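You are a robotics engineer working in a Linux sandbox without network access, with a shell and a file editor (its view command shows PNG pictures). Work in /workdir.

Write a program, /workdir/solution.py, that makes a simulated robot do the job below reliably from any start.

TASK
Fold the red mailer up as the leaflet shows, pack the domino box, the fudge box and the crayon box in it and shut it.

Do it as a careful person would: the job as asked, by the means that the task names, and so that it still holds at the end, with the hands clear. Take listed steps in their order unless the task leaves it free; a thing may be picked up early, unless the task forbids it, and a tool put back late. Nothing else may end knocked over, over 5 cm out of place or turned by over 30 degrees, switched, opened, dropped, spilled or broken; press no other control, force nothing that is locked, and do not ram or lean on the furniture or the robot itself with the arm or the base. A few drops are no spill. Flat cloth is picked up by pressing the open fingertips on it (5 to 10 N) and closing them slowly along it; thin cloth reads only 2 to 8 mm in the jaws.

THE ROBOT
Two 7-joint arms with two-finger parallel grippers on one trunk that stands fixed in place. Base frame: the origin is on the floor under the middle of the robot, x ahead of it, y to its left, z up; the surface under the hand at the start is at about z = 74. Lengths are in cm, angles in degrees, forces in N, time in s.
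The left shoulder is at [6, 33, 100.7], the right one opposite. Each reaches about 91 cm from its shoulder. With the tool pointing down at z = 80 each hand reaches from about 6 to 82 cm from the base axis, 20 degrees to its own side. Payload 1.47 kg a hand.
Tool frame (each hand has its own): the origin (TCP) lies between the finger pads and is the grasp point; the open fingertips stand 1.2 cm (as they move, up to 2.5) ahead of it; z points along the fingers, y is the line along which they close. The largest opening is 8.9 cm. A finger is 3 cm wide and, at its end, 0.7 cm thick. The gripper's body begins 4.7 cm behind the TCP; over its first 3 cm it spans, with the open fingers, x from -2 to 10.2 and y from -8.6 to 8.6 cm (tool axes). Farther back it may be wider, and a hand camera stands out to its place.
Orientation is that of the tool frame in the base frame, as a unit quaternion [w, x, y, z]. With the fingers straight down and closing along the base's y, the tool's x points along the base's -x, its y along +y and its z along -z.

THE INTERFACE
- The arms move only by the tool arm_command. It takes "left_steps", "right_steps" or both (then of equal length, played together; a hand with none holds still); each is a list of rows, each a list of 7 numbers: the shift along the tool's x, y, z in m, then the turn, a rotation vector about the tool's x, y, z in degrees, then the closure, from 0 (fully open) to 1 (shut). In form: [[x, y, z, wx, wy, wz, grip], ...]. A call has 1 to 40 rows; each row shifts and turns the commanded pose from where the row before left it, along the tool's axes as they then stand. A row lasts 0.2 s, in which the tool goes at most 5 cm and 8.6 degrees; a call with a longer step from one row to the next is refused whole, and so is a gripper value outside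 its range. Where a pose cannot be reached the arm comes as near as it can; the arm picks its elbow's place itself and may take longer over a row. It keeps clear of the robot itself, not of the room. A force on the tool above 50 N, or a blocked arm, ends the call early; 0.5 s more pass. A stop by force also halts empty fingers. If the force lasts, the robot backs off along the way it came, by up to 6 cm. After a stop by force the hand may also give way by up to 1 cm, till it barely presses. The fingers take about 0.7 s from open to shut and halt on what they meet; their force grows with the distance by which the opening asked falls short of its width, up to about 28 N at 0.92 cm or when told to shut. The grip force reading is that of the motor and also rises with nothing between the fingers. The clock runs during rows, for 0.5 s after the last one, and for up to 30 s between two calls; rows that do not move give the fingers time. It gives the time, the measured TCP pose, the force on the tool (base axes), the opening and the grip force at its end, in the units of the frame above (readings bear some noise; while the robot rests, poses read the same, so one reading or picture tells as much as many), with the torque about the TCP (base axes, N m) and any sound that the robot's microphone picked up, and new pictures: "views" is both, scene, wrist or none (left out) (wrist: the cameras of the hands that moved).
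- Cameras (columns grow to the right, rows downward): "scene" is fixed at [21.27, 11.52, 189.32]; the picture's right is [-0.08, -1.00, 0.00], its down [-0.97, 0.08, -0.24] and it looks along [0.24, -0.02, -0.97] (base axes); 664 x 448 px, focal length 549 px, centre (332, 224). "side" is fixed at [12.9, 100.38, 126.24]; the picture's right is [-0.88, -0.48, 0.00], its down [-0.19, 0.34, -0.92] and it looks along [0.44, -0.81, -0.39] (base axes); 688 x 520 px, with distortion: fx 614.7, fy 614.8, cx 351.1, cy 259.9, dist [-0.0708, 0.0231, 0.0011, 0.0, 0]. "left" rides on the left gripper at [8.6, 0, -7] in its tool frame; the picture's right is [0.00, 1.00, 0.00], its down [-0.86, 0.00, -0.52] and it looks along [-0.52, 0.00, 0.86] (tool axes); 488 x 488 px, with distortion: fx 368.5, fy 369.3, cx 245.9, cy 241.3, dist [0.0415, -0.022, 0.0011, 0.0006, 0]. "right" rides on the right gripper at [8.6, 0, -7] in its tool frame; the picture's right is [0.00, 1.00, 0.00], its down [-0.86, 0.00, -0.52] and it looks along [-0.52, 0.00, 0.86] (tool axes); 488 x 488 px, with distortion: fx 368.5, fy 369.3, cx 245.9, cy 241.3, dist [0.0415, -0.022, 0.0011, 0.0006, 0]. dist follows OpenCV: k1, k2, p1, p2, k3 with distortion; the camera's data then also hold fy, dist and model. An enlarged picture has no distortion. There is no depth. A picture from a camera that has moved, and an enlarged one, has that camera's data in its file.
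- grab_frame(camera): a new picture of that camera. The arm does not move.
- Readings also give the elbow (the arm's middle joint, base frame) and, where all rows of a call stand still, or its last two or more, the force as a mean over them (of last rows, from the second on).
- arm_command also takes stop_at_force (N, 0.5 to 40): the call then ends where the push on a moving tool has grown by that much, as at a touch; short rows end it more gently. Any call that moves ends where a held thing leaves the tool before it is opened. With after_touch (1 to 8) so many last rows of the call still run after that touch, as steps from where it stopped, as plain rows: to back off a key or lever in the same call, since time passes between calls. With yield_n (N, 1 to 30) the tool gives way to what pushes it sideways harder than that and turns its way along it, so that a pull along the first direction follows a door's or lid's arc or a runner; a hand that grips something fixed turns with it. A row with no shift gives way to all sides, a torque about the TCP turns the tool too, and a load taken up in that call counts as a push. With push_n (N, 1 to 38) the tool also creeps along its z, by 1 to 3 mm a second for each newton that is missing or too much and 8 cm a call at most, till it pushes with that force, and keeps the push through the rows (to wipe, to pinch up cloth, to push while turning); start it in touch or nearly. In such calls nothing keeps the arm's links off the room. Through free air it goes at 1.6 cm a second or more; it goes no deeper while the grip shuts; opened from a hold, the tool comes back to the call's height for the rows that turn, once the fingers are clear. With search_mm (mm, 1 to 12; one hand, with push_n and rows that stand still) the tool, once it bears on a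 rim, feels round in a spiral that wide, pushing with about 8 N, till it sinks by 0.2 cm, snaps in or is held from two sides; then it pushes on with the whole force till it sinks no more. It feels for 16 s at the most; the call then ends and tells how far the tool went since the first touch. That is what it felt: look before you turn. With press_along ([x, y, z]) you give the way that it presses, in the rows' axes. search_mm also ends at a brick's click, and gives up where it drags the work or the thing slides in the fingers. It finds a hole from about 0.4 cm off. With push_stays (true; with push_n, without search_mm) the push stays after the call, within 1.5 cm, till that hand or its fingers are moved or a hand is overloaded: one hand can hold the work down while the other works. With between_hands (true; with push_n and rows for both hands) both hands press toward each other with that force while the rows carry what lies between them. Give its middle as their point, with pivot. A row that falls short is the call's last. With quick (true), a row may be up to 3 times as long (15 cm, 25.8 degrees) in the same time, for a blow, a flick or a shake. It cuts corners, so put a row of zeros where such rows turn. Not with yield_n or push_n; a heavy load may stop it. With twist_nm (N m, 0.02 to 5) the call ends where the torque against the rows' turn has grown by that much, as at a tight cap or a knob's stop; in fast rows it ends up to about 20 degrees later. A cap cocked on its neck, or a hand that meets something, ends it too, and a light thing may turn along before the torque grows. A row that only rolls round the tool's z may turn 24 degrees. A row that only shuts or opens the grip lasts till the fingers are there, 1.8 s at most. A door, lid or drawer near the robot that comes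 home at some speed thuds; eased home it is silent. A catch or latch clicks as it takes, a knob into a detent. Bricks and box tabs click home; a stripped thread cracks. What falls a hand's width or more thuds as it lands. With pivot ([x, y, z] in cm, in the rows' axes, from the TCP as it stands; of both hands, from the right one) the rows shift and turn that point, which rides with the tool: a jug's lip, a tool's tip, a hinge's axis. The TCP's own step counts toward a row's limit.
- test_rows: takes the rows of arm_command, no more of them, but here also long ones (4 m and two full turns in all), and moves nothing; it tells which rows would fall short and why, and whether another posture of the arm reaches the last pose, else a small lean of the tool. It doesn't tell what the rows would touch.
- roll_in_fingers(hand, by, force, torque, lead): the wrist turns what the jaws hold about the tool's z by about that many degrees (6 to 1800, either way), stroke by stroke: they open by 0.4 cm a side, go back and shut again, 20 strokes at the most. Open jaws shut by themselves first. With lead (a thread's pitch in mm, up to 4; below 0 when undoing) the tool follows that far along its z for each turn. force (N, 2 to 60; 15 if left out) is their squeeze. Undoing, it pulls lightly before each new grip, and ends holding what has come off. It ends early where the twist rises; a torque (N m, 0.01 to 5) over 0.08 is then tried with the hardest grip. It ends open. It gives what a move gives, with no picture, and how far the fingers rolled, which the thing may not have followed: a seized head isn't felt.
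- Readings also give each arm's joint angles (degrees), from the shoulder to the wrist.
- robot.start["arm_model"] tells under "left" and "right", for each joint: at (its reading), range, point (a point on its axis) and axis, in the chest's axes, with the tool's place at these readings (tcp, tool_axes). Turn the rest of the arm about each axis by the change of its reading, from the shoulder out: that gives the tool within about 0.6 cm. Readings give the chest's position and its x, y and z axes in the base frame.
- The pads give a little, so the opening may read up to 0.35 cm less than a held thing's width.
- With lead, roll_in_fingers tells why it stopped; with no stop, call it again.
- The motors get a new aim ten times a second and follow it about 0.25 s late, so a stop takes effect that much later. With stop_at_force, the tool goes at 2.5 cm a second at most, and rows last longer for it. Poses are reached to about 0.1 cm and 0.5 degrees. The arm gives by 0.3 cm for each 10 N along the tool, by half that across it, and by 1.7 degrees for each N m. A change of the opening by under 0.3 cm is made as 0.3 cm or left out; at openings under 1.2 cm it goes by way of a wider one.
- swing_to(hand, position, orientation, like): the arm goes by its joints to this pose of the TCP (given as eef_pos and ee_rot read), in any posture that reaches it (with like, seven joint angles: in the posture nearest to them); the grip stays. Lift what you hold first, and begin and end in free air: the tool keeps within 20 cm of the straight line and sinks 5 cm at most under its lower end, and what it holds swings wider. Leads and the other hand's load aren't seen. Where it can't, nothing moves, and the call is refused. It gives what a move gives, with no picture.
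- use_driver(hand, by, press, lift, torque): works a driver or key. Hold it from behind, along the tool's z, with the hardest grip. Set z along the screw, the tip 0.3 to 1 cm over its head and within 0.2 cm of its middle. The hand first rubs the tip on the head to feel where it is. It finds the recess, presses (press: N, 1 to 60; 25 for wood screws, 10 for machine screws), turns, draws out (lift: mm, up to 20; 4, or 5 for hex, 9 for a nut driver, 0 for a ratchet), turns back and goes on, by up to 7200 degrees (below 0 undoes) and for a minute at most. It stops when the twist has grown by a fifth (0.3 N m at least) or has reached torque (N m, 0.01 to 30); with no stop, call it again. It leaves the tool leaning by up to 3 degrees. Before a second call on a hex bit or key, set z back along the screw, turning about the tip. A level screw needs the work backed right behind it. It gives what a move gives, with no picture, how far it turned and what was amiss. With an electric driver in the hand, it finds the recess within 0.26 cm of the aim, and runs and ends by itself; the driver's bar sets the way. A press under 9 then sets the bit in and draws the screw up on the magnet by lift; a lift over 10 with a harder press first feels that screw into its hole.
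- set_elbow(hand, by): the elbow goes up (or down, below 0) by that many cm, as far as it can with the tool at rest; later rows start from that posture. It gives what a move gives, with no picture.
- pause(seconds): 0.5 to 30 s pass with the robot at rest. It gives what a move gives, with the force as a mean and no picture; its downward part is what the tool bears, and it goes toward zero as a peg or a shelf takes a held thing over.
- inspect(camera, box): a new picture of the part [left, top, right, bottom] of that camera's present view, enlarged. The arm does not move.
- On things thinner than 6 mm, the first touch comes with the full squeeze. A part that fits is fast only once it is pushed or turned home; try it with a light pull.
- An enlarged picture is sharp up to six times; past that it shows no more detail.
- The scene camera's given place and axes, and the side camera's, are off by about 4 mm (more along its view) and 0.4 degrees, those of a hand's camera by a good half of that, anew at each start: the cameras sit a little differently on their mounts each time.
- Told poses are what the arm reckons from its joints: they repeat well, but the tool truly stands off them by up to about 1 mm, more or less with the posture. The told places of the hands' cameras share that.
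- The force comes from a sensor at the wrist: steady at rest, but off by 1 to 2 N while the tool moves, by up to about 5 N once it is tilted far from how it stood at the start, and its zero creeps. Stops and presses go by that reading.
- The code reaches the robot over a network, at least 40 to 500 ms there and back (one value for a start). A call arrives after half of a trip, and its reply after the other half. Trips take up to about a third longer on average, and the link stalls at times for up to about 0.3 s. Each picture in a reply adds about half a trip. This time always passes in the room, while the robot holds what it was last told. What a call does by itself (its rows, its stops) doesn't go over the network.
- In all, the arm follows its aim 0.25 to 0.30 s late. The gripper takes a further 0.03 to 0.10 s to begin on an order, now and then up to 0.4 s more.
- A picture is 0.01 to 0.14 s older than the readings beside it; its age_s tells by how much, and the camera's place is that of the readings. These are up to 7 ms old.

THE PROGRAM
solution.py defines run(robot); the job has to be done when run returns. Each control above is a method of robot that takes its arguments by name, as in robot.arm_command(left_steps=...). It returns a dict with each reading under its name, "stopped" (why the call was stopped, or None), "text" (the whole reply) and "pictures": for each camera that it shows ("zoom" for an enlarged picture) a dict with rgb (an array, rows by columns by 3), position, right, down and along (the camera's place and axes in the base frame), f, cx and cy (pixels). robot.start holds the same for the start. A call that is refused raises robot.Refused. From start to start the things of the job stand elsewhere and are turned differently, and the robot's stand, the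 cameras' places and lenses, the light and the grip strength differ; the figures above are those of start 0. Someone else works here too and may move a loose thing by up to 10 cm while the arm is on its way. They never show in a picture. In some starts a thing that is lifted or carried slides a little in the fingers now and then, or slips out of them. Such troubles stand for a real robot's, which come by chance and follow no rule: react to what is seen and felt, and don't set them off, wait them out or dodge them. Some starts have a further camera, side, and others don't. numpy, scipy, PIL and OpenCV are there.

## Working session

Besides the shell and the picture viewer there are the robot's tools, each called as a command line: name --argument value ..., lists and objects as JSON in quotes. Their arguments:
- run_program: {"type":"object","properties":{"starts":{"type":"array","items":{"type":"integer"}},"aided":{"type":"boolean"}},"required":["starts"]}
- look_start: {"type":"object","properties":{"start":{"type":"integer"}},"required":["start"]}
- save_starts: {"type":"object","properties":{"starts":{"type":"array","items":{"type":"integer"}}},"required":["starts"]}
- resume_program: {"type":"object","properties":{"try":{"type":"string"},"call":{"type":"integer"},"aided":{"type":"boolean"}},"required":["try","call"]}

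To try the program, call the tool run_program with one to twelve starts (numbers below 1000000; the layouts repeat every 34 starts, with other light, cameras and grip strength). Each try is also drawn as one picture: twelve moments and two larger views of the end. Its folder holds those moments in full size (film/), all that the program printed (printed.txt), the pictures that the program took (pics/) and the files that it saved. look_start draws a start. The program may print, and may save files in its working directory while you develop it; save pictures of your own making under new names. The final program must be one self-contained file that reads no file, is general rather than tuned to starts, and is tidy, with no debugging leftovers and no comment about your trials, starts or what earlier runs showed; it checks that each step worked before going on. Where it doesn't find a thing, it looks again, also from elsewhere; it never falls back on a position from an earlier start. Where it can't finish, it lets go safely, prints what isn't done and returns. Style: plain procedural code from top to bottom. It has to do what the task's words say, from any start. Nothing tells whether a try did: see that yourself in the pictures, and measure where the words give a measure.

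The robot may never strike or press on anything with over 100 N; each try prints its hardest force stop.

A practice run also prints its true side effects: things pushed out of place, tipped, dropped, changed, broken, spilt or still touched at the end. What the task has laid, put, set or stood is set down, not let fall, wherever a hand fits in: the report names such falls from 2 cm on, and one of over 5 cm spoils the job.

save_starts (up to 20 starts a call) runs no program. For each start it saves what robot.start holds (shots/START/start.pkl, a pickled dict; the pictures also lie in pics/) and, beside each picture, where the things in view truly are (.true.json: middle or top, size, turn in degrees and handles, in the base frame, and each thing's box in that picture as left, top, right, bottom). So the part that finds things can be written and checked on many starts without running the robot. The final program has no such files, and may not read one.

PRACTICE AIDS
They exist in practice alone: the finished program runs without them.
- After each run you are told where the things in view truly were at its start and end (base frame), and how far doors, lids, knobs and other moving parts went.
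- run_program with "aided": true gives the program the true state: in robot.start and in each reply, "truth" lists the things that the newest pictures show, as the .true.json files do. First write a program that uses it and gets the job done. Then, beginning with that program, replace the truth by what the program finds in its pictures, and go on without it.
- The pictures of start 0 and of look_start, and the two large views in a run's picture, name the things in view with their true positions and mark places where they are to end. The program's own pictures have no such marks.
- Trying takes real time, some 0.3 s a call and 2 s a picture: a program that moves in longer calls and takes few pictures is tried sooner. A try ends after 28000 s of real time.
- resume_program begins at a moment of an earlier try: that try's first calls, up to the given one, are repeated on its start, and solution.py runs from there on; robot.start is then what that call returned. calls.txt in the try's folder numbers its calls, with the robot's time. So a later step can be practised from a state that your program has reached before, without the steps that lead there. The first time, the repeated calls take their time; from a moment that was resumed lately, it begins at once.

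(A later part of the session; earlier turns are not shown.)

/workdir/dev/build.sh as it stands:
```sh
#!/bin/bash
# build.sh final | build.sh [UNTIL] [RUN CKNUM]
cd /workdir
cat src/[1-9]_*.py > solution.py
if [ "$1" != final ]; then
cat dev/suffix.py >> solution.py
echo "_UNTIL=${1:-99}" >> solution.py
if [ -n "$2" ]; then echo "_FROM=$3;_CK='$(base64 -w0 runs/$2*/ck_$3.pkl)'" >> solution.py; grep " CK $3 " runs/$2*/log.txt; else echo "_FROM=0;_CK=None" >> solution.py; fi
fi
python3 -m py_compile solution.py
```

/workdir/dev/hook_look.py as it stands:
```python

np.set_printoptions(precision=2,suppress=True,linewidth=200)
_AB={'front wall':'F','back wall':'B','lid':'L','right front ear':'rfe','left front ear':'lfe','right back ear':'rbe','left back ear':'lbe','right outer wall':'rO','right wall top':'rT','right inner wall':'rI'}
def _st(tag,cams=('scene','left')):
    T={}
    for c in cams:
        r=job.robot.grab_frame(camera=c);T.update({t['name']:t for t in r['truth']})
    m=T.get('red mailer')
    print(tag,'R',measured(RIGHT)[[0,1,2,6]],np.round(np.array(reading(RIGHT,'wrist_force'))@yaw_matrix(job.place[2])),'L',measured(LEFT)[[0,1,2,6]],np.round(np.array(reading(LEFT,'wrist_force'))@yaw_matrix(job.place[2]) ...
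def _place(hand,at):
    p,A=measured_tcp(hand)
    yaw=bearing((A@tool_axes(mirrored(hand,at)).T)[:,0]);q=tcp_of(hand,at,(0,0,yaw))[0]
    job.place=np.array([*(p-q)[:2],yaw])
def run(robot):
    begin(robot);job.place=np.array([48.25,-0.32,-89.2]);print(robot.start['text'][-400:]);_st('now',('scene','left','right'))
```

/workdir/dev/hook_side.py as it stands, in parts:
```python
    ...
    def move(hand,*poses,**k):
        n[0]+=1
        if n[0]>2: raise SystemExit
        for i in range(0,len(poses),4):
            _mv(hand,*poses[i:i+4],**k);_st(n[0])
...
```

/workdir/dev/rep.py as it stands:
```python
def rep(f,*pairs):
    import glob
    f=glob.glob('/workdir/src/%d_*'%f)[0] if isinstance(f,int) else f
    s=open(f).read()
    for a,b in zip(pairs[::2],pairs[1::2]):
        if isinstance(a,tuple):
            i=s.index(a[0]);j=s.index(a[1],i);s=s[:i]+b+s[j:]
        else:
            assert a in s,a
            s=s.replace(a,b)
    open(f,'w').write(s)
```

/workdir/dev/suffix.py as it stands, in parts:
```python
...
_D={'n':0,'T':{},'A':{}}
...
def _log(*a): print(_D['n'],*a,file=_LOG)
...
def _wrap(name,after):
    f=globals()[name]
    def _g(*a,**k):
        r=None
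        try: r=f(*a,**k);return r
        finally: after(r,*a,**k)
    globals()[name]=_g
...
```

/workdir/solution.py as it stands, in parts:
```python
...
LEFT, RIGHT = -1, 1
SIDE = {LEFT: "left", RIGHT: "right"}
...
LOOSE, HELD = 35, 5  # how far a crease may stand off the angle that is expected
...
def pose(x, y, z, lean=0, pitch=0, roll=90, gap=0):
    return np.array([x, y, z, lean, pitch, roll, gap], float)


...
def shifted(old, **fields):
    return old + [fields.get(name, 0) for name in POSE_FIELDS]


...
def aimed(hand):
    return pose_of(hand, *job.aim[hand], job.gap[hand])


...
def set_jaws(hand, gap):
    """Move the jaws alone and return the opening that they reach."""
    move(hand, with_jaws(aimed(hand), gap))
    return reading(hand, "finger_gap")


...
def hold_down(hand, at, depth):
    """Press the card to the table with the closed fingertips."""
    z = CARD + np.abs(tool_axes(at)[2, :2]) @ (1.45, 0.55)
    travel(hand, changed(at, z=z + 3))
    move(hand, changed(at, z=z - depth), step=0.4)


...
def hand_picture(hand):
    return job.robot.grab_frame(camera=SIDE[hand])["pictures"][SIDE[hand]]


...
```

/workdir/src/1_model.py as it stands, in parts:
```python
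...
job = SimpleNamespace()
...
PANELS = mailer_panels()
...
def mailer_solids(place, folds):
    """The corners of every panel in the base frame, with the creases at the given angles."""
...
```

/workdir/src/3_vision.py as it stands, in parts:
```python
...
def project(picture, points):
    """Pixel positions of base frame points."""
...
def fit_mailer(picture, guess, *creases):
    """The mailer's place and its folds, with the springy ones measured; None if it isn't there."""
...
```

resume_program --try "081_start1062" --call 162 --aided true

```text
start 1062: the program ran to its end; ended at 432 s after 16 calls; force stops 0; side effects: mailer front is still touched; mailer left front ear is still touched; mailer left back ear is still touched; picture: runs/091_start1062/film.png
truly, at the start (base frame, cm): red mailer middle [50.3, 11.3, 74.1], turned -127.0 degrees; domino box middle [40.3, -27.3, 74.8], turned -20.0 degrees; red mailer inside top [50.6, 11.0, 74.3], turned -127.0 degrees; fudge box middle [46.4, 42.7, 74.8], turned 2.0 degrees; crayon box middle [63.4, -20.0, 74.8], turned 34.0 degrees; red mailer front wall middle [43.3, 16.6, 74.1], turned to -0.0 degrees (shut 90.0, open 0.0); red mailer right inner wall middle [38.2, -4.5, 74.1], turned to 0.0 degrees (shut 90.0, open 0.0); red mailer left front ear middle [49.6, 24.7, 74.1], turned to -0.0 degrees (shut 90.0, open 0.0); red mailer right wall top middle [40.6, -1.4, 74.1], turned to 0.0 degrees (shut 90.0, open 0.0); red mailer right back ear middle [50.9, -2.1, 74.1], turned to 0.0 degrees (shut 90.0, open 0.0); red mailer right lid wing middle [58.1, -7.1, 74.1], turned to 0.0 degrees (shut 90.0, open 0.0); red mailer right outer wall middle [43.0, 1.7, 74.1], turned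 to -0.0 degrees (shut 90.0, open 0.0); red mailer right front ear middle [37.2, 8.4, 74.1], turned to -0.0 degrees (shut 90.0, open 0.0); red mailer left outer wall middle [57.5, 20.8, 74.1], turned to -0.0 degrees (shut 90.0, open 0.0); red mailer left wall top middle [60.0, 24.0, 74.1], turned to 0.0 degrees (shut 90.0, open 0.0); red mailer left inner wall middle [62.3, 27.1, 74.1], turned to 0.0 degrees (shut 90.0, open 0.0)
truly, at the end (base frame, cm): red mailer middle [47.9, 0.7, 74.2], turned -89.0 degrees; domino box middle [38.0, -39.7, 74.8], turned 90.0 degrees; red mailer inside top [48.3, 0.7, 74.3], turned -89.0 degrees; fudge box middle [46.4, 42.7, 74.8], turned 2.0 degrees; crayon box middle [50.1, -40.0, 74.8], turned 0.0 degrees; red mailer left front ear middle [44.9, 8.6, 77.6], turned to 89.9 degrees (shut 90.0, open 0.0); red mailer left back ear middle [50.7, 8.8, 77.7], turned to 90.0 degrees (shut 90.0, open 0.0); red mailer left outer wall middle [47.6, 12.7, 74.2], turned to 0.3 degrees (shut 90.0, open 0.0); red mailer right front ear middle [45.3, -7.3, 77.7], turned to 90.7 degrees (shut 90.0, open 0.0); red mailer right lid wing middle [53.7, -9.0, 86.4], turned to 0.3 degrees (shut 90.0, open 0.0); red mailer right back ear middle [51.1, -7.4, 77.8], turned to 84.3 degrees (shut 90.0, open 0.0); red mailer lid middle [53.4, 0.9, 86.5], turned to 0.8 degrees (shut 90.0, open 0.0); red mailer front wall middle [42.8, 0.6, 77.8], turned to 90.6 degrees (shut 90.0, open 0.0); red mailer left wall top middle [47.5, 16.7, 74.2], turned to 0.1 degrees (shut 90.0, open 0.0); red mailer left lid wing middle [53.2, 10.8, 86.3], turned to 0.2 degrees (shut 90.0, open 0.0); red mailer back wall middle [53.2, 0.9, 77.8], turned to 88.2 degrees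 (shut 90.0, open 0.0)
truly, parts that move: red mailer front wall turns from 90 (shut) to 0 (open) degrees: -0 at the start, -0 to 90.6 on the way, 90.6 at the end; red mailer right inner wall turns from 90 (shut) to 0 (open) degrees: 0 at the start, -1.4 to 0 on the way, -1.4 at the end; red mailer left front ear turns from 90 (shut) to 0 (open) degrees: -0 at the start, -0 to 89.9 on the way, 89.9 at the end; red mailer right wall top turns from 90 (shut) to 0 (open) degrees: 0 at the start, -1.5 to 0.7 on the way, -1.5 at the end; red mailer right back ear turns from 90 (shut) to 0 (open) degrees: 0 at the start, 0 to 84.3 on the way, 84.3 at the end; red mailer right lid wing turns from 90 (shut) to 0 (open) degrees: 0 at the start, 0 to 0.3 on the way, 0.3 at the end; red mailer right outer wall turns from 90 (shut) to 0 (open) degrees: -0 at the start, -0 to 5.2 on the way, 5.2 at the end; red mailer right front ear turns from 90 (shut) to 0 (open) degrees: -0 at the start, -0 to 90.7 on the way, 90.7 at the end
[ 48.1   1.2 -88.7]
start R [27.3  0.3  2.2] [-0.  0. -0.] L [7.5 0.4 2.7 0.3] [-1.  1.  8.] (array([ 0.5, -0.2]), 0, 0) F88 B87 L1 lfe90 lbe90 rT1 rI-0
1 R [21.4  0.3  4.6] [-1.  0. -0.] L [7.4 0.4 2.7 0.3] [-1.  0.  7.] (array([ 0.5, -0.2]), 0, 0) F89 B87 lfe90 lbe90 rO5 rT-2 rI-1
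1 R [20.4  0.2  8.4] [-1.  0. -0.] L [7.4 0.4 2.7 0.3] [-2.  1.  8.] (array([ 0.5, -0.2]), 0, 0) F89 B87 lfe90 lbe90 rT-2 rI-1 rW0
1 R [17.1  0.2 12. ] [-0.  0. -1.] L [7.4 0.4 2.7 0.3] [-1.  0.  9.] (array([ 0.5, -0.2]), 0, 0) F89 B87 L1 lfe90 lbe90 rT-2 rW0
1 R [11.9  0.3 12.8] [-1.  0. -1.] L [7.4 0.4 2.7 0.3] [ 0. -1.  6.] (array([ 0.5, -0.2]), 0, 0) F89 B87 rfe91 lfe90 rbe84 lbe90 rW0
2 R [ 8.4  0.2 11.5] [-0.  0.  0.] L [7.4 0.5 2.7 0.3] [ 1. -0.  4.] (array([ 0.6, -0.1]), 0, 0) F89 B87 L1 rfe91 lfe90 rbe84 lbe90 rW0
2 R [7.  0.2 8.8] [ 0.  0. -1.] L [7.5 0.5 2.6 0.3] [-3.  1. 20.] (array([ 0.5, -0.2]), 0, 0) F90 B88 L1 rfe91 lfe90 rbe84 lbe90 rW0
2 R [6.9 0.2 7.9] [-0.  0. -1.] L [7.6 0.4 2.6 0.3] [ 0.  0. 15.] (array([ 0.5, -0.1]), 0, 0) F90 B88 L1 rfe91 lfe90 rbe84 lbe90 rW0
```

```bash
cd /workdir && cat > dev/ld.py <<'E'
import json,cv2,numpy as np,glob
ns={};exec(''.join(open(f).read() for f in sorted(glob.glob('/workdir/src/[1-9]_*.py'))),ns);globals().update(ns)
np.set_printoptions(precision=2,suppress=True,linewidth=200)
def load(p):
    d=json.load(open(p[:-4]+'.json'));d['rgb']=cv2.imread(p)[...,::-1].copy()
    for k in('position','right','down','along'): d[k]=np.array(d[k],float)
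    return d
E
cat runs/085_start1062/pics/202_right.json | head -c 600; python3 - <<'E'
import sys;sys.path.insert(0,'dev')
from ld import *
job.folds={'front':88,'back':87,'right outer':14,**{f'{s} {e} ear':88 for s in('left','right') for e in('front','back')}};job.springy={}
for p,pl in(('runs/085_start1062/pics/202_right.png',[47.9,.7,-89]),('runs/087_start1068/pics/269_right.png',[48.3,-.3,-88])):
    s=fit_mailer(load(p),np.array(pl,float),'right outer');print(s and (s.place,s.folds['right outer'],s.share))
E
echo; grep -h "grip_left_ea:10[0-9]*  |r.*rO" runs/0{65,66,82}_*/log.txt | grep -o "rO[-0-9]*" | tr '\n' ' '; echo; for f in runs/0{65,66,82}_*/log.txt; do echo -n "$f: "; awk '/== close_right/,/CK 6/' $f | grep -v fit | grep -o "[rl]O[-0-9]*" | tr '\n' ' '; echo; done
```

```text
{"position": [39.4, -22.06, 83.61], "right": [0.4651, 0.8767, 0.1228], "down": [0.6066, -0.4167, 0.677], "along": [0.6447, -0.2404, -0.7256], "f": 368.5, "cx": 245.9, "cy": 241.3, "fy": 369.3, "dist": [0.0415, -0.022, 0.0011, 0.0006, 0], "model": "radial", "age_s": 0.108}None
(array([ 48.22,  -0.18, -87.85]), np.float64(17.409880108843602), np.float64(0.9887640449438202))

rO17 rO17 
runs/065_start14/log.txt: rO24 rO17 rO86 rO90 lO25 lO90 
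runs/066_start0/log.txt: rO25 rO16 rO86 rO90 lO25 lO90 
runs/066_start16/log.txt: rO25 rO17 rO85 rO90 lO25 lO90 
runs/066_start19/log.txt: rO25 rO16 rO85 rO90 lO25 lO90 
runs/066_start20/log.txt: rO27 rO17 rO86 rO90 lO25 lO90 
runs/066_start23/log.txt: rO26 rO16 rO86 rO90 lO25 lO90 
runs/066_start25/log.txt: rO25 rO17 rO86 rO90 lO25 lO90 
runs/066_start28/log.txt: rO25 rO17 rO86 rO90 lO25 lO90 
runs/066_start30/log.txt: rO25 rO17 rO86 rO90 lO25 lO90 
runs/066_start31/log.txt: rO25 rO16 rO86 rO90 lO25 lO90 
runs/066_start32/log.txt: rO24 rO16 rO87 rO89 rO90 lO25 lO90 
runs/066_start6/log.txt: rO25 rO16 rO85 rO90 lO25 lO90 
runs/082_start1062/log.txt: rO25 rO16 rO86 rO90 
runs/082_start1068/log.txt: rO25 rO17 rO85 rO90 
```

```bash
cd /workdir && python3 - <<'E'
import sys;sys.path.insert(0,'dev')
from ld import *
f={'front':88,'back':87,**{f'{s} {e} ear':88 for s in('left','right') for e in('front','back')}}
p=load('runs/085_start1062/pics/202_right.png');im=cv2.resize(p['rgb'][...,::-1],None,fx=2,fy=2)
for a,c in((5,(255,0,0)),(10,(0,255,0)),(17,(255,255,255))):
    S=dict(zip(PANELS,mailer_solids(np.array([47.9,.7,-89]),{**f,'right outer':a})))
    for n in('right inner','right outer'):
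        cv2.polylines(im,[np.int32(project(p,S[n][4:])*2)],True,c,1)
cv2.imwrite('tmp/a.png',im)
E
ls runs/081_start1062/pics | tail -24 | grep png | tr '\n' ' '
```

```text
073_zoom.png 091_zoom.png 101_zoom.png 112_zoom.png 127_zoom.png 134_zoom.png 144_zoom.png 154_zoom.png 165_zoom.png 173_zoom.png 181_zoom.png 198_zoom.png 
```

View /workdir/tmp/a.png

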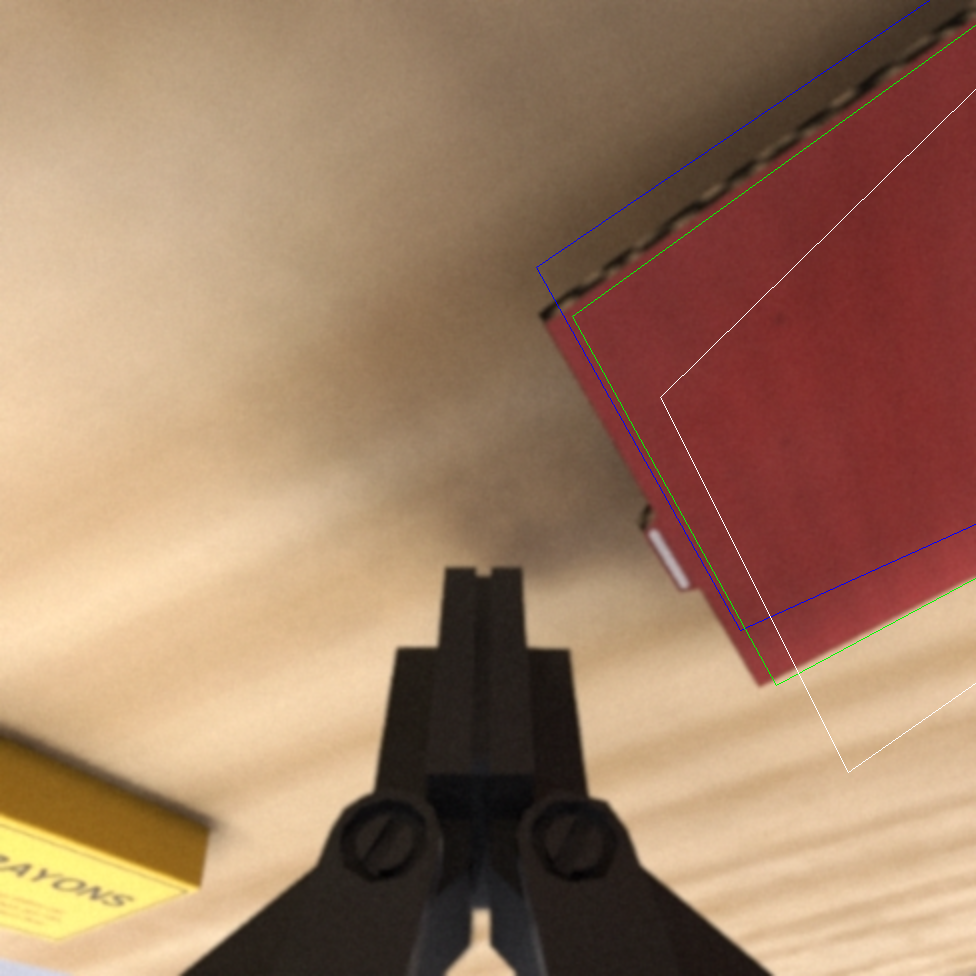

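```bash
cd /workdir; sed -n 122,139p runs/081_start1062/calls.txt | tr '\n' ';'; python3 - <<'E'
import sys;sys.path.insert(0,'dev')
from ld import *
for n,b in((173,58),(181,58),(198,87)):
    job.folds={'front':88,'back':b,'right outer':14,**{f'{s} {e} ear':88 for s in('left','right') for e in('front','back')}};job.springy={}
    s=fit_mailer(load(f'runs/081_start1062/pics/{n}_zoom.png'),np.array([47.9,.7,-89]),'right outer','back');print(n,s and (s.place,s.folds['right outer'],s.folds['back'],s.share))
E
grep "start_side" runs/082_start1062/log.txt runs/066_start0/log.txt -h | sed 's/ J\[[^]]*\]//' | cut -c1-200
```

```text
122 304.4 s inspect;123 307.0 s arm_command;124 312.2 s arm_command;125 316.7 s arm_command;126 319.1 s arm_command;127 326.1 s arm_command;128 331.4 s arm_command;129 333.0 s arm_command;130 334.4 s arm_command;131 334.6 s inspect;132 337.0 s arm_command;133 339.6 s arm_command;134 343.5 s arm_command;135 345.7 s arm_command;136 347.8 s arm_command;137 349.6 s arm_command;138 349.8 s inspect;139 352.8 s arm_command;173 (array([ 48.46,   0.92, -89.68]), np.float64(9.47762286251309), np.float64(57.894874849989264), np.float64(0.9940652818991098))
181 (array([ 48.43,   0.98, -89.35]), np.float64(8.018414187935901), np.float64(58.00217586185427), np.float64(0.9809523809523809))
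198 (array([ 48.53,   1.1 , -88.81]), np.float64(11.539606207239592), np.float64(88.40505366549472), np.float64(1.0))
132 start_side_c:1108>hold_down:373  |r[13.4 -2.2  4.5] g0.0 F[-1 -1  0] 
133 start_side_c:1108>hold_down:374  |r[13.5 -2.2  1.6] g0.0 F[ 1 -4 11] 
134 close_right_:1166>start_side_c:1109  |l[ 0.2 -5.2  8.2] g0.3 F[2 0 0] M[ 0.8 -0. ] -0 t25 rO25
135 close_right_:1166>start_side_c:1110  |r[28.  -2.3  8. ] g0.0 F[-1 -1 -1] M[0.9 0.1] -0 t25 
136 close_right_:1166>start_side_c:1111  |l[ 2.7 -5.1  3.8] g0.3 F[-1  0  3] rO16
144 start_side_c:1079>hold_down:348  |r[13.6 -2.3  4.5] g0.0 F[0 0 0] 
145 start_side_c:1079>hold_down:349  |r[13.5 -2.3  1.6] g0.0 F[ 1 -1  9] 
146 close_right_:1137>start_side_c:1080  |l[ 0.3 -5.3  8.4] g0.3 F[ 2  1 -1] M[ 0.8 -0.1] 1 t25 rO25
147 close_right_:1137>start_side_c:1081  |r[28.1 -2.3  8. ] g0.0 F[0 1 0] M[ 0.8 -0.1] 0 t24 
148 close_right_:1137>start_side_c:1082  |l[ 3.  -5.3  4. ] g0.3 F[ 0 -1  7] M[ 0.1 -0.2] -0 t0 rO16
198 start_side_c:1079>hold_down:348  |l[13.5 -2.1  4.5] g0.0 F[0 0 0] 
199 start_side_c:1079>hold_down:348 SW |l[13.5 -2.2  4.5] g0.0 F[0 0 0] 
200 start_side_c:1079>hold_down:349  |l[13.6 -2.2  1.6] g0.0 F[ 3 -3  9] 
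201 close_left_s:1149>start_side_c:1080  |r[ 5.1  0.3 10.1] g1.0 F[2 1 1] M[-0.8  0. ] -0 t25 lO25
202 close_left_s:1149>start_side_c:1081  |l[28.  -2.2  8. ] g0.0 F[0 0 0] M[-0.9  0. ] -0 t25 
203 close_left_s:1149>start_side_c:1082  |r[8.  0.4 3.5] g1.0 F[1 3 4] 
```

```bash
cd /workdir && sed -i "s/job.place=np.array(\[48.25,-0.32,-89.2\]);print(robot.start\['text'\]\[-400:\]);/job.place=np.array([48.1,0.9,-88.7]);print(measured(LEFT),measured(RIGHT));/" dev/hook_look.py; dev/build.sh final; cat dev/hook_look.py >> solution.py
```

```text
(no output)
```

resume_program --try "081_start1062" --call 134 --aided true

```text
start 1062: the program ran to its end; ended at 345 s after 3 calls; force stops 0; side effects: mailer front is still touched; mailer right side is still touched; picture: runs/092_start1062/film.png
truly, at the start (base frame, cm): red mailer middle [50.3, 11.3, 74.1], turned -127.0 degrees; domino box middle [40.3, -27.3, 74.8], turned -20.0 degrees; red mailer inside top [50.6, 11.0, 74.3], turned -127.0 degrees; fudge box middle [46.4, 42.7, 74.8], turned 2.0 degrees; crayon box middle [63.4, -20.0, 74.8], turned 34.0 degrees; red mailer front wall middle [43.3, 16.6, 74.1], turned to -0.0 degrees (shut 90.0, open 0.0); red mailer right inner wall middle [38.2, -4.5, 74.1], turned to 0.0 degrees (shut 90.0, open 0.0); red mailer left front ear middle [49.6, 24.7, 74.1], turned to -0.0 degrees (shut 90.0, open 0.0); red mailer right wall top middle [40.6, -1.4, 74.1], turned to 0.0 degrees (shut 90.0, open 0.0); red mailer right back ear middle [50.9, -2.1, 74.1], turned to 0.0 degrees (shut 90.0, open 0.0); red mailer right lid wing middle [58.1, -7.1, 74.1], turned to 0.0 degrees (shut 90.0, open 0.0); red mailer right outer wall middle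 [43.0, 1.7, 74.1], turned to -0.0 degrees (shut 90.0, open 0.0); red mailer right front ear middle [37.2, 8.4, 74.1], turned to -0.0 degrees (shut 90.0, open 0.0); red mailer left outer wall middle [57.5, 20.8, 74.1], turned to -0.0 degrees (shut 90.0, open 0.0); red mailer left wall top middle [60.0, 24.0, 74.1], turned to 0.0 degrees (shut 90.0, open 0.0); red mailer left inner wall middle [62.3, 27.1, 74.1], turned to 0.0 degrees (shut 90.0, open 0.0)
truly, at the end (base frame, cm): red mailer middle [47.1, -0.2, 75.6], turned -89.0 degrees; domino box middle [38.0, -39.7, 74.8], turned 90.0 degrees; red mailer inside top [47.5, -0.2, 75.7], turned -89.0 degrees; fudge box middle [46.4, 42.7, 74.8], turned 2.0 degrees; crayon box middle [50.1, -40.0, 74.8], turned 0.0 degrees; red mailer right wall top middle [47.3, -16.0, 74.2], turned to 1.3 degrees (shut 90.0, open 0.0); red mailer right outer wall middle [47.2, -12.0, 74.1], turned to 10.0 degrees (shut 90.0, open 0.0); red mailer right inner wall middle [47.3, -19.9, 74.2], turned to -0.0 degrees (shut 90.0, open 0.0); red mailer front wall middle [41.9, -0.9, 79.2], turned to 89.4 degrees (shut 90.0, open 0.0); red mailer right front ear middle [44.3, -8.6, 77.7], turned to 90.8 degrees (shut 90.0, open 0.0); red mailer left front ear middle [44.1, 7.1, 80.5], turned to 89.9 degrees (shut 90.0, open 0.0); red mailer right back ear middle [52.4, -8.9, 78.3], turned to 84.4 degrees (shut 90.0, open 0.0); red mailer left back ear middle [52.2, 7.2, 81.1], turned to 86.2 degrees (shut 90.0, open 0.0); red mailer back wall middle [54.3, -0.6, 78.6], turned to 56.5 degrees (shut 90.0, open 0.0); red mailer left outer wall middle [46.9, 11.7, 77.6], turned to -1.3 degrees (shut 90.0, open 0.0); red mailer right lid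 wing middle [59.1, -11.5, 83.9], turned to 0.3 degrees (shut 90.0, open 0.0)
truly, parts that move: red mailer front wall turns from 90 (shut) to 0 (open) degrees: -0 at the start, -0 to 90 on the way, 89.4 at the end; red mailer right inner wall turns from 90 (shut) to 0 (open) degrees: 0 at the start, 0 to 0 on the way, -0 at the end; red mailer left front ear turns from 90 (shut) to 0 (open) degrees: -0 at the start, -0.6 to 172 on the way, 89.9 at the end; red mailer right wall top turns from 90 (shut) to 0 (open) degrees: 0 at the start, 0 to 1.3 on the way, 1.3 at the end; red mailer right back ear turns from 90 (shut) to 0 (open) degrees: 0 at the start, -1.2 to 164.4 on the way, 84.4 at the end; red mailer right lid wing turns from 90 (shut) to 0 (open) degrees: 0 at the start, 0 to 0.4 on the way, 0.3 at the end; red mailer right outer wall turns from 90 (shut) to 0 (open) degrees: -0 at the start, -0 to 10.5 on the way, 10 at the end; red mailer right front ear turns from 90 (shut) to 0 (open) degrees: -0 at the start, -0.6 to 172 on the way, 90.8 at the end
[ -0.85  -6.33   8.43   0.    -0.16 270.65   0.28] [14.47 -3.4   1.56 60.2  -0.95 89.18  0.  ]
now R [14.47 -3.4   1.56  0.  ] [ 0. -3. 10.] L [-0.85 -6.33  8.43  0.28] [-0. -1.  1.] (array([ 1.08, -1.02]), 0, 10) F89 B56 rfe91 lfe90 rbe84 lbe86 rO10 rT1 rI-0
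```

```bash
cd /workdir; python3 - <<'E'
import sys;sys.path.insert(0,'dev')
from rep import rep
rep(6,'lean, roll, gap = 45 - 45 * share,','lean, roll, gap = 32 - 32 * share,','max(z, 1.9)','max(z, 1.3)',
'''    hold_down(hand, pose(13.5, -2.2, 0, lean=60), 0.3)
    move(holder, *arc, *arc[:4:-1], step=1.5)
    move(hand, shifted(aimed(hand), z=1.5), pose(28, -2.2, 8, lean=60))
    move(holder, *arc[4::-1], rest)
    job.folds[f"{SIDE[hand]} outer"] = 17
''','''    job.folds[flap] = 17
    for enough in (13, 12, 8):
        hold_down(hand, pose(13.5, -2.2, 0, lean=60), 0.3)
        move(holder, *arc, *arc[:4:-1], step=1.5)
        move(hand, shifted(aimed(hand), z=1.5), pose(28, -2.2, 8, lean=60))
        move(holder, *arc[4::-1], rest)
        if least_fold(hand, flap) > enough:
            return
    raise RuntimeError(f"the {SIDE[hand]} flap stays flat")
''','''    holder = -hand
    rest''','''    holder, flap = -hand, f"{SIDE[hand]} outer"
    rest''',
'''def on_front(''','''def least_fold(hand, *creases):
    """The smallest angle of these creases, checked with a hand's camera if that sees them."""
    seen = fit_mailer(hand_picture(hand), job.place, *creases)
    return min((seen.folds if seen else job.folds)[name] for name in creases)


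def on_front(''',
'pose(8, 0.6, 3.2, pitch=-32, roll=180, gap=3)','pose(8, 0.6, 3.7, pitch=-38, roll=180, gap=3)',
'''        if job.folds["back"] > 73:
            job.folds["back"], job.springy = 89, {"back": HELD}
            return
    raise RuntimeError("the back wall doesn't stay upright")
''','''        if least_fold(RIGHT, "front", "back") > 80.5:
            job.folds["back"], job.springy = 89, {"back": HELD}
            return
        set_jaws(LEFT, gap)
        job.folds["back"] = 65
    raise RuntimeError("the front and back walls don't stay upright")
''')
E
dev/build.sh final; cat dev/hook_side.py >> solution.py; echo "_OFF=-0.2" >> solution.py
```

```text
(no output)
```

resume_program --try "081_start1062" --call 162 --aided true

```text
start 1062: the program ran to its end; ended at 429 s after 16 calls; force stops 0; side effects: mailer front is still touched; mailer left front ear is still touched; mailer left back ear is still touched; mailer right inner is still touched; picture: runs/093_start1062/film.png
truly, at the start (base frame, cm): red mailer middle [50.3, 11.3, 74.1], turned -127.0 degrees; domino box middle [40.3, -27.3, 74.8], turned -20.0 degrees; red mailer inside top [50.6, 11.0, 74.3], turned -127.0 degrees; fudge box middle [46.4, 42.7, 74.8], turned 2.0 degrees; crayon box middle [63.4, -20.0, 74.8], turned 34.0 degrees; red mailer front wall middle [43.3, 16.6, 74.1], turned to -0.0 degrees (shut 90.0, open 0.0); red mailer right inner wall middle [38.2, -4.5, 74.1], turned to 0.0 degrees (shut 90.0, open 0.0); red mailer left front ear middle [49.6, 24.7, 74.1], turned to -0.0 degrees (shut 90.0, open 0.0); red mailer right wall top middle [40.6, -1.4, 74.1], turned to 0.0 degrees (shut 90.0, open 0.0); red mailer right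 back ear middle [50.9, -2.1, 74.1], turned to 0.0 degrees (shut 90.0, open 0.0); red mailer right lid wing middle [58.1, -7.1, 74.1], turned to 0.0 degrees (shut 90.0, open 0.0); red mailer right outer wall middle [43.0, 1.7, 74.1], turned to -0.0 degrees (shut 90.0, open 0.0); red mailer right front ear middle [37.2, 8.4, 74.1], turned to -0.0 degrees (shut 90.0, open 0.0); red mailer left outer wall middle [57.5, 20.8, 74.1], turned to -0.0 degrees (shut 90.0, open 0.0); red mailer left wall top middle [60.0, 24.0, 74.1], turned to 0.0 degrees (shut 90.0, open 0.0); red mailer left inner wall middle [62.3, 27.1, 74.1], turned to 0.0 degrees (shut 90.0, open 0.0)
truly, at the end (base frame, cm): red mailer middle [47.9, 0.7, 74.2], turned -89.0 degrees; domino box middle [38.0, -39.7, 74.8], turned 90.0 degrees; red mailer inside top [48.3, 0.7, 74.3], turned -89.0 degrees; fudge box middle [46.4, 42.7, 74.8], turned 2.0 degrees; crayon box middle [50.1, -40.0, 74.8], turned 0.0 degrees; red mailer left front ear middle [44.9, 8.6, 77.6], turned to 90.4 degrees (shut 90.0, open 0.0); red mailer right wall top middle [48.1, -7.2, 81.5], turned to 84.0 degrees (shut 90.0, open 0.0); red mailer right inner wall middle [48.0, -3.3, 81.3], turned to 9.7 degrees (shut 90.0, open 0.0); red mailer left back ear middle [50.8, 8.8, 77.7], turned to 90.4 degrees (shut 90.0, open 0.0); red mailer left outer wall middle [47.7, 12.7, 74.2], turned to 0.2 degrees (shut 90.0, open 0.0); red mailer right outer wall middle [48.1, -7.6, 77.8], turned to 90.3 degrees (shut 90.0, open 0.0); red mailer right front ear middle [45.2, -7.3, 77.6], turned to 90.7 degrees (shut 90.0, open 0.0); red mailer right back ear middle [51.1, -7.2, 77.7], turned to 89.8 degrees (shut 90.0, open 0.0);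 red mailer right lid wing middle [53.7, -9.0, 86.3], turned to 0.3 degrees (shut 90.0, open 0.0); red mailer lid middle [53.5, 0.8, 86.4], turned to 0.8 degrees (shut 90.0, open 0.0); red mailer front wall middle [42.8, 0.6, 77.8], turned to 90.2 degrees (shut 90.0, open 0.0)
truly, parts that move: red mailer front wall turns from 90 (shut) to 0 (open) degrees: -0 at the start, -0 to 90.2 on the way, 90.2 at the end; red mailer right inner wall turns from 90 (shut) to 0 (open) degrees: 0 at the start, 0 to 12.9 on the way, 9.7 at the end; red mailer left front ear turns from 90 (shut) to 0 (open) degrees: -0 at the start, -0 to 90.7 on the way, 90.4 at the end; red mailer right wall top turns from 90 (shut) to 0 (open) degrees: 0 at the start, 0 to 84 on the way, 84 at the end; red mailer right back ear turns from 90 (shut) to 0 (open) degrees: 0 at the start, 0 to 90 on the way, 89.8 at the end; red mailer right lid wing turns from 90 (shut) to 0 (open) degrees: 0 at the start, 0 to 0.3 on the way, 0.3 at the end; red mailer right outer wall turns from 90 (shut) to 0 (open) degrees: -0 at the start, -0 to 90.3 on the way, 90.3 at the end; red mailer right front ear turns from 90 (shut) to 0 (open) degrees: -0 at the start, -0 to 90.7 on the way, 90.7 at the end
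[ 48.1   1.1 -88.7]
start R [27.2  0.3  2.2] [-0.  0. -0.] L [7.6 0.4 2.7 0.3] [-1.  1.  8.] (array([ 0.4, -0.2]), 0, 0) F88 B87 L1 lfe90 lbe90 rT1 rI-0
1 R [22.   0.3  4.7] [-1. -0. -1.] L [7.6 0.4 2.7 0.3] [-0.  1.  6.] (array([ 0.4, -0.2]), 0, 0) F89 B87 lfe90 lbe90 rO25 rT7 rI6
1 R [20.6  0.3  8.7] [ 1. -1. -0.] L [7.5 0.4 2.7 0.3] [-1.  1.  9.] (array([ 0.5, -0.3]), -1, 0) F89 B87 lfe90 lbe90 rO40 rT11 rI10 rW0
1 R [17.1  0.2 11.9] [-0. -1. -0.] L [7.5 0.4 2.7 0.3] [-2.  1.  7.] (array([ 0.4, -0.3]), -1, 0) F89 B87 lfe90 lbe90 rO62 rT13 rI7 rW0
1 R [11.9  0.2 12.8] [-0. -1. -0.] L [7.5 0.4 2.7 0.3] [-2.  1.  9.] (array([ 0.4, -0.3]), -1, 0) F89 B87 lfe90 lbe90 rO86 rT11 rI6 rW0
2 R [ 8.4  0.2 11.6] [-0. -1.  1.] L [7.6 0.5 2.7 0.3] [-2.  1.  9.] (array([ 0.4, -0.2]), -1, 0) F89 B87 L1 lfe90 lbe90 rO90 rT31 rI13 rW0
2 R [6.8 0.3 8.8] [ 0. -0.  1.] L [7.6 0.5 2.7 0.3] [-5.  4. 21.] (array([ 0.3, -0.2]), 0, 0) F90 L1 rfe91 lfe91 rbe90 lbe91 rO90 rT73 rI11 rW0
2 R [6.8 0.2 7.9] [-1.  0.  1.] L [7.6 0.4 2.6 0.3] [0. 0. 4.] (array([ 0.4, -0.2]), 0, 0) F90 L1 rfe91 lfe90 rbe90 lbe90 rO90 rT84 rI10 rW0
```

```bash
cd /workdir; cat >> dev/suffix.py <<'E'
_wrap('least_fold',lambda r,h,*c:_log('LEAST',c,r,{k:round(v['now']) for k,v in _D['T'].items() if 'now' in v and any(k=='red mailer %s wall'%x for x in c)}))
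E
dev/build.sh 6
```

```text
(no output)
```

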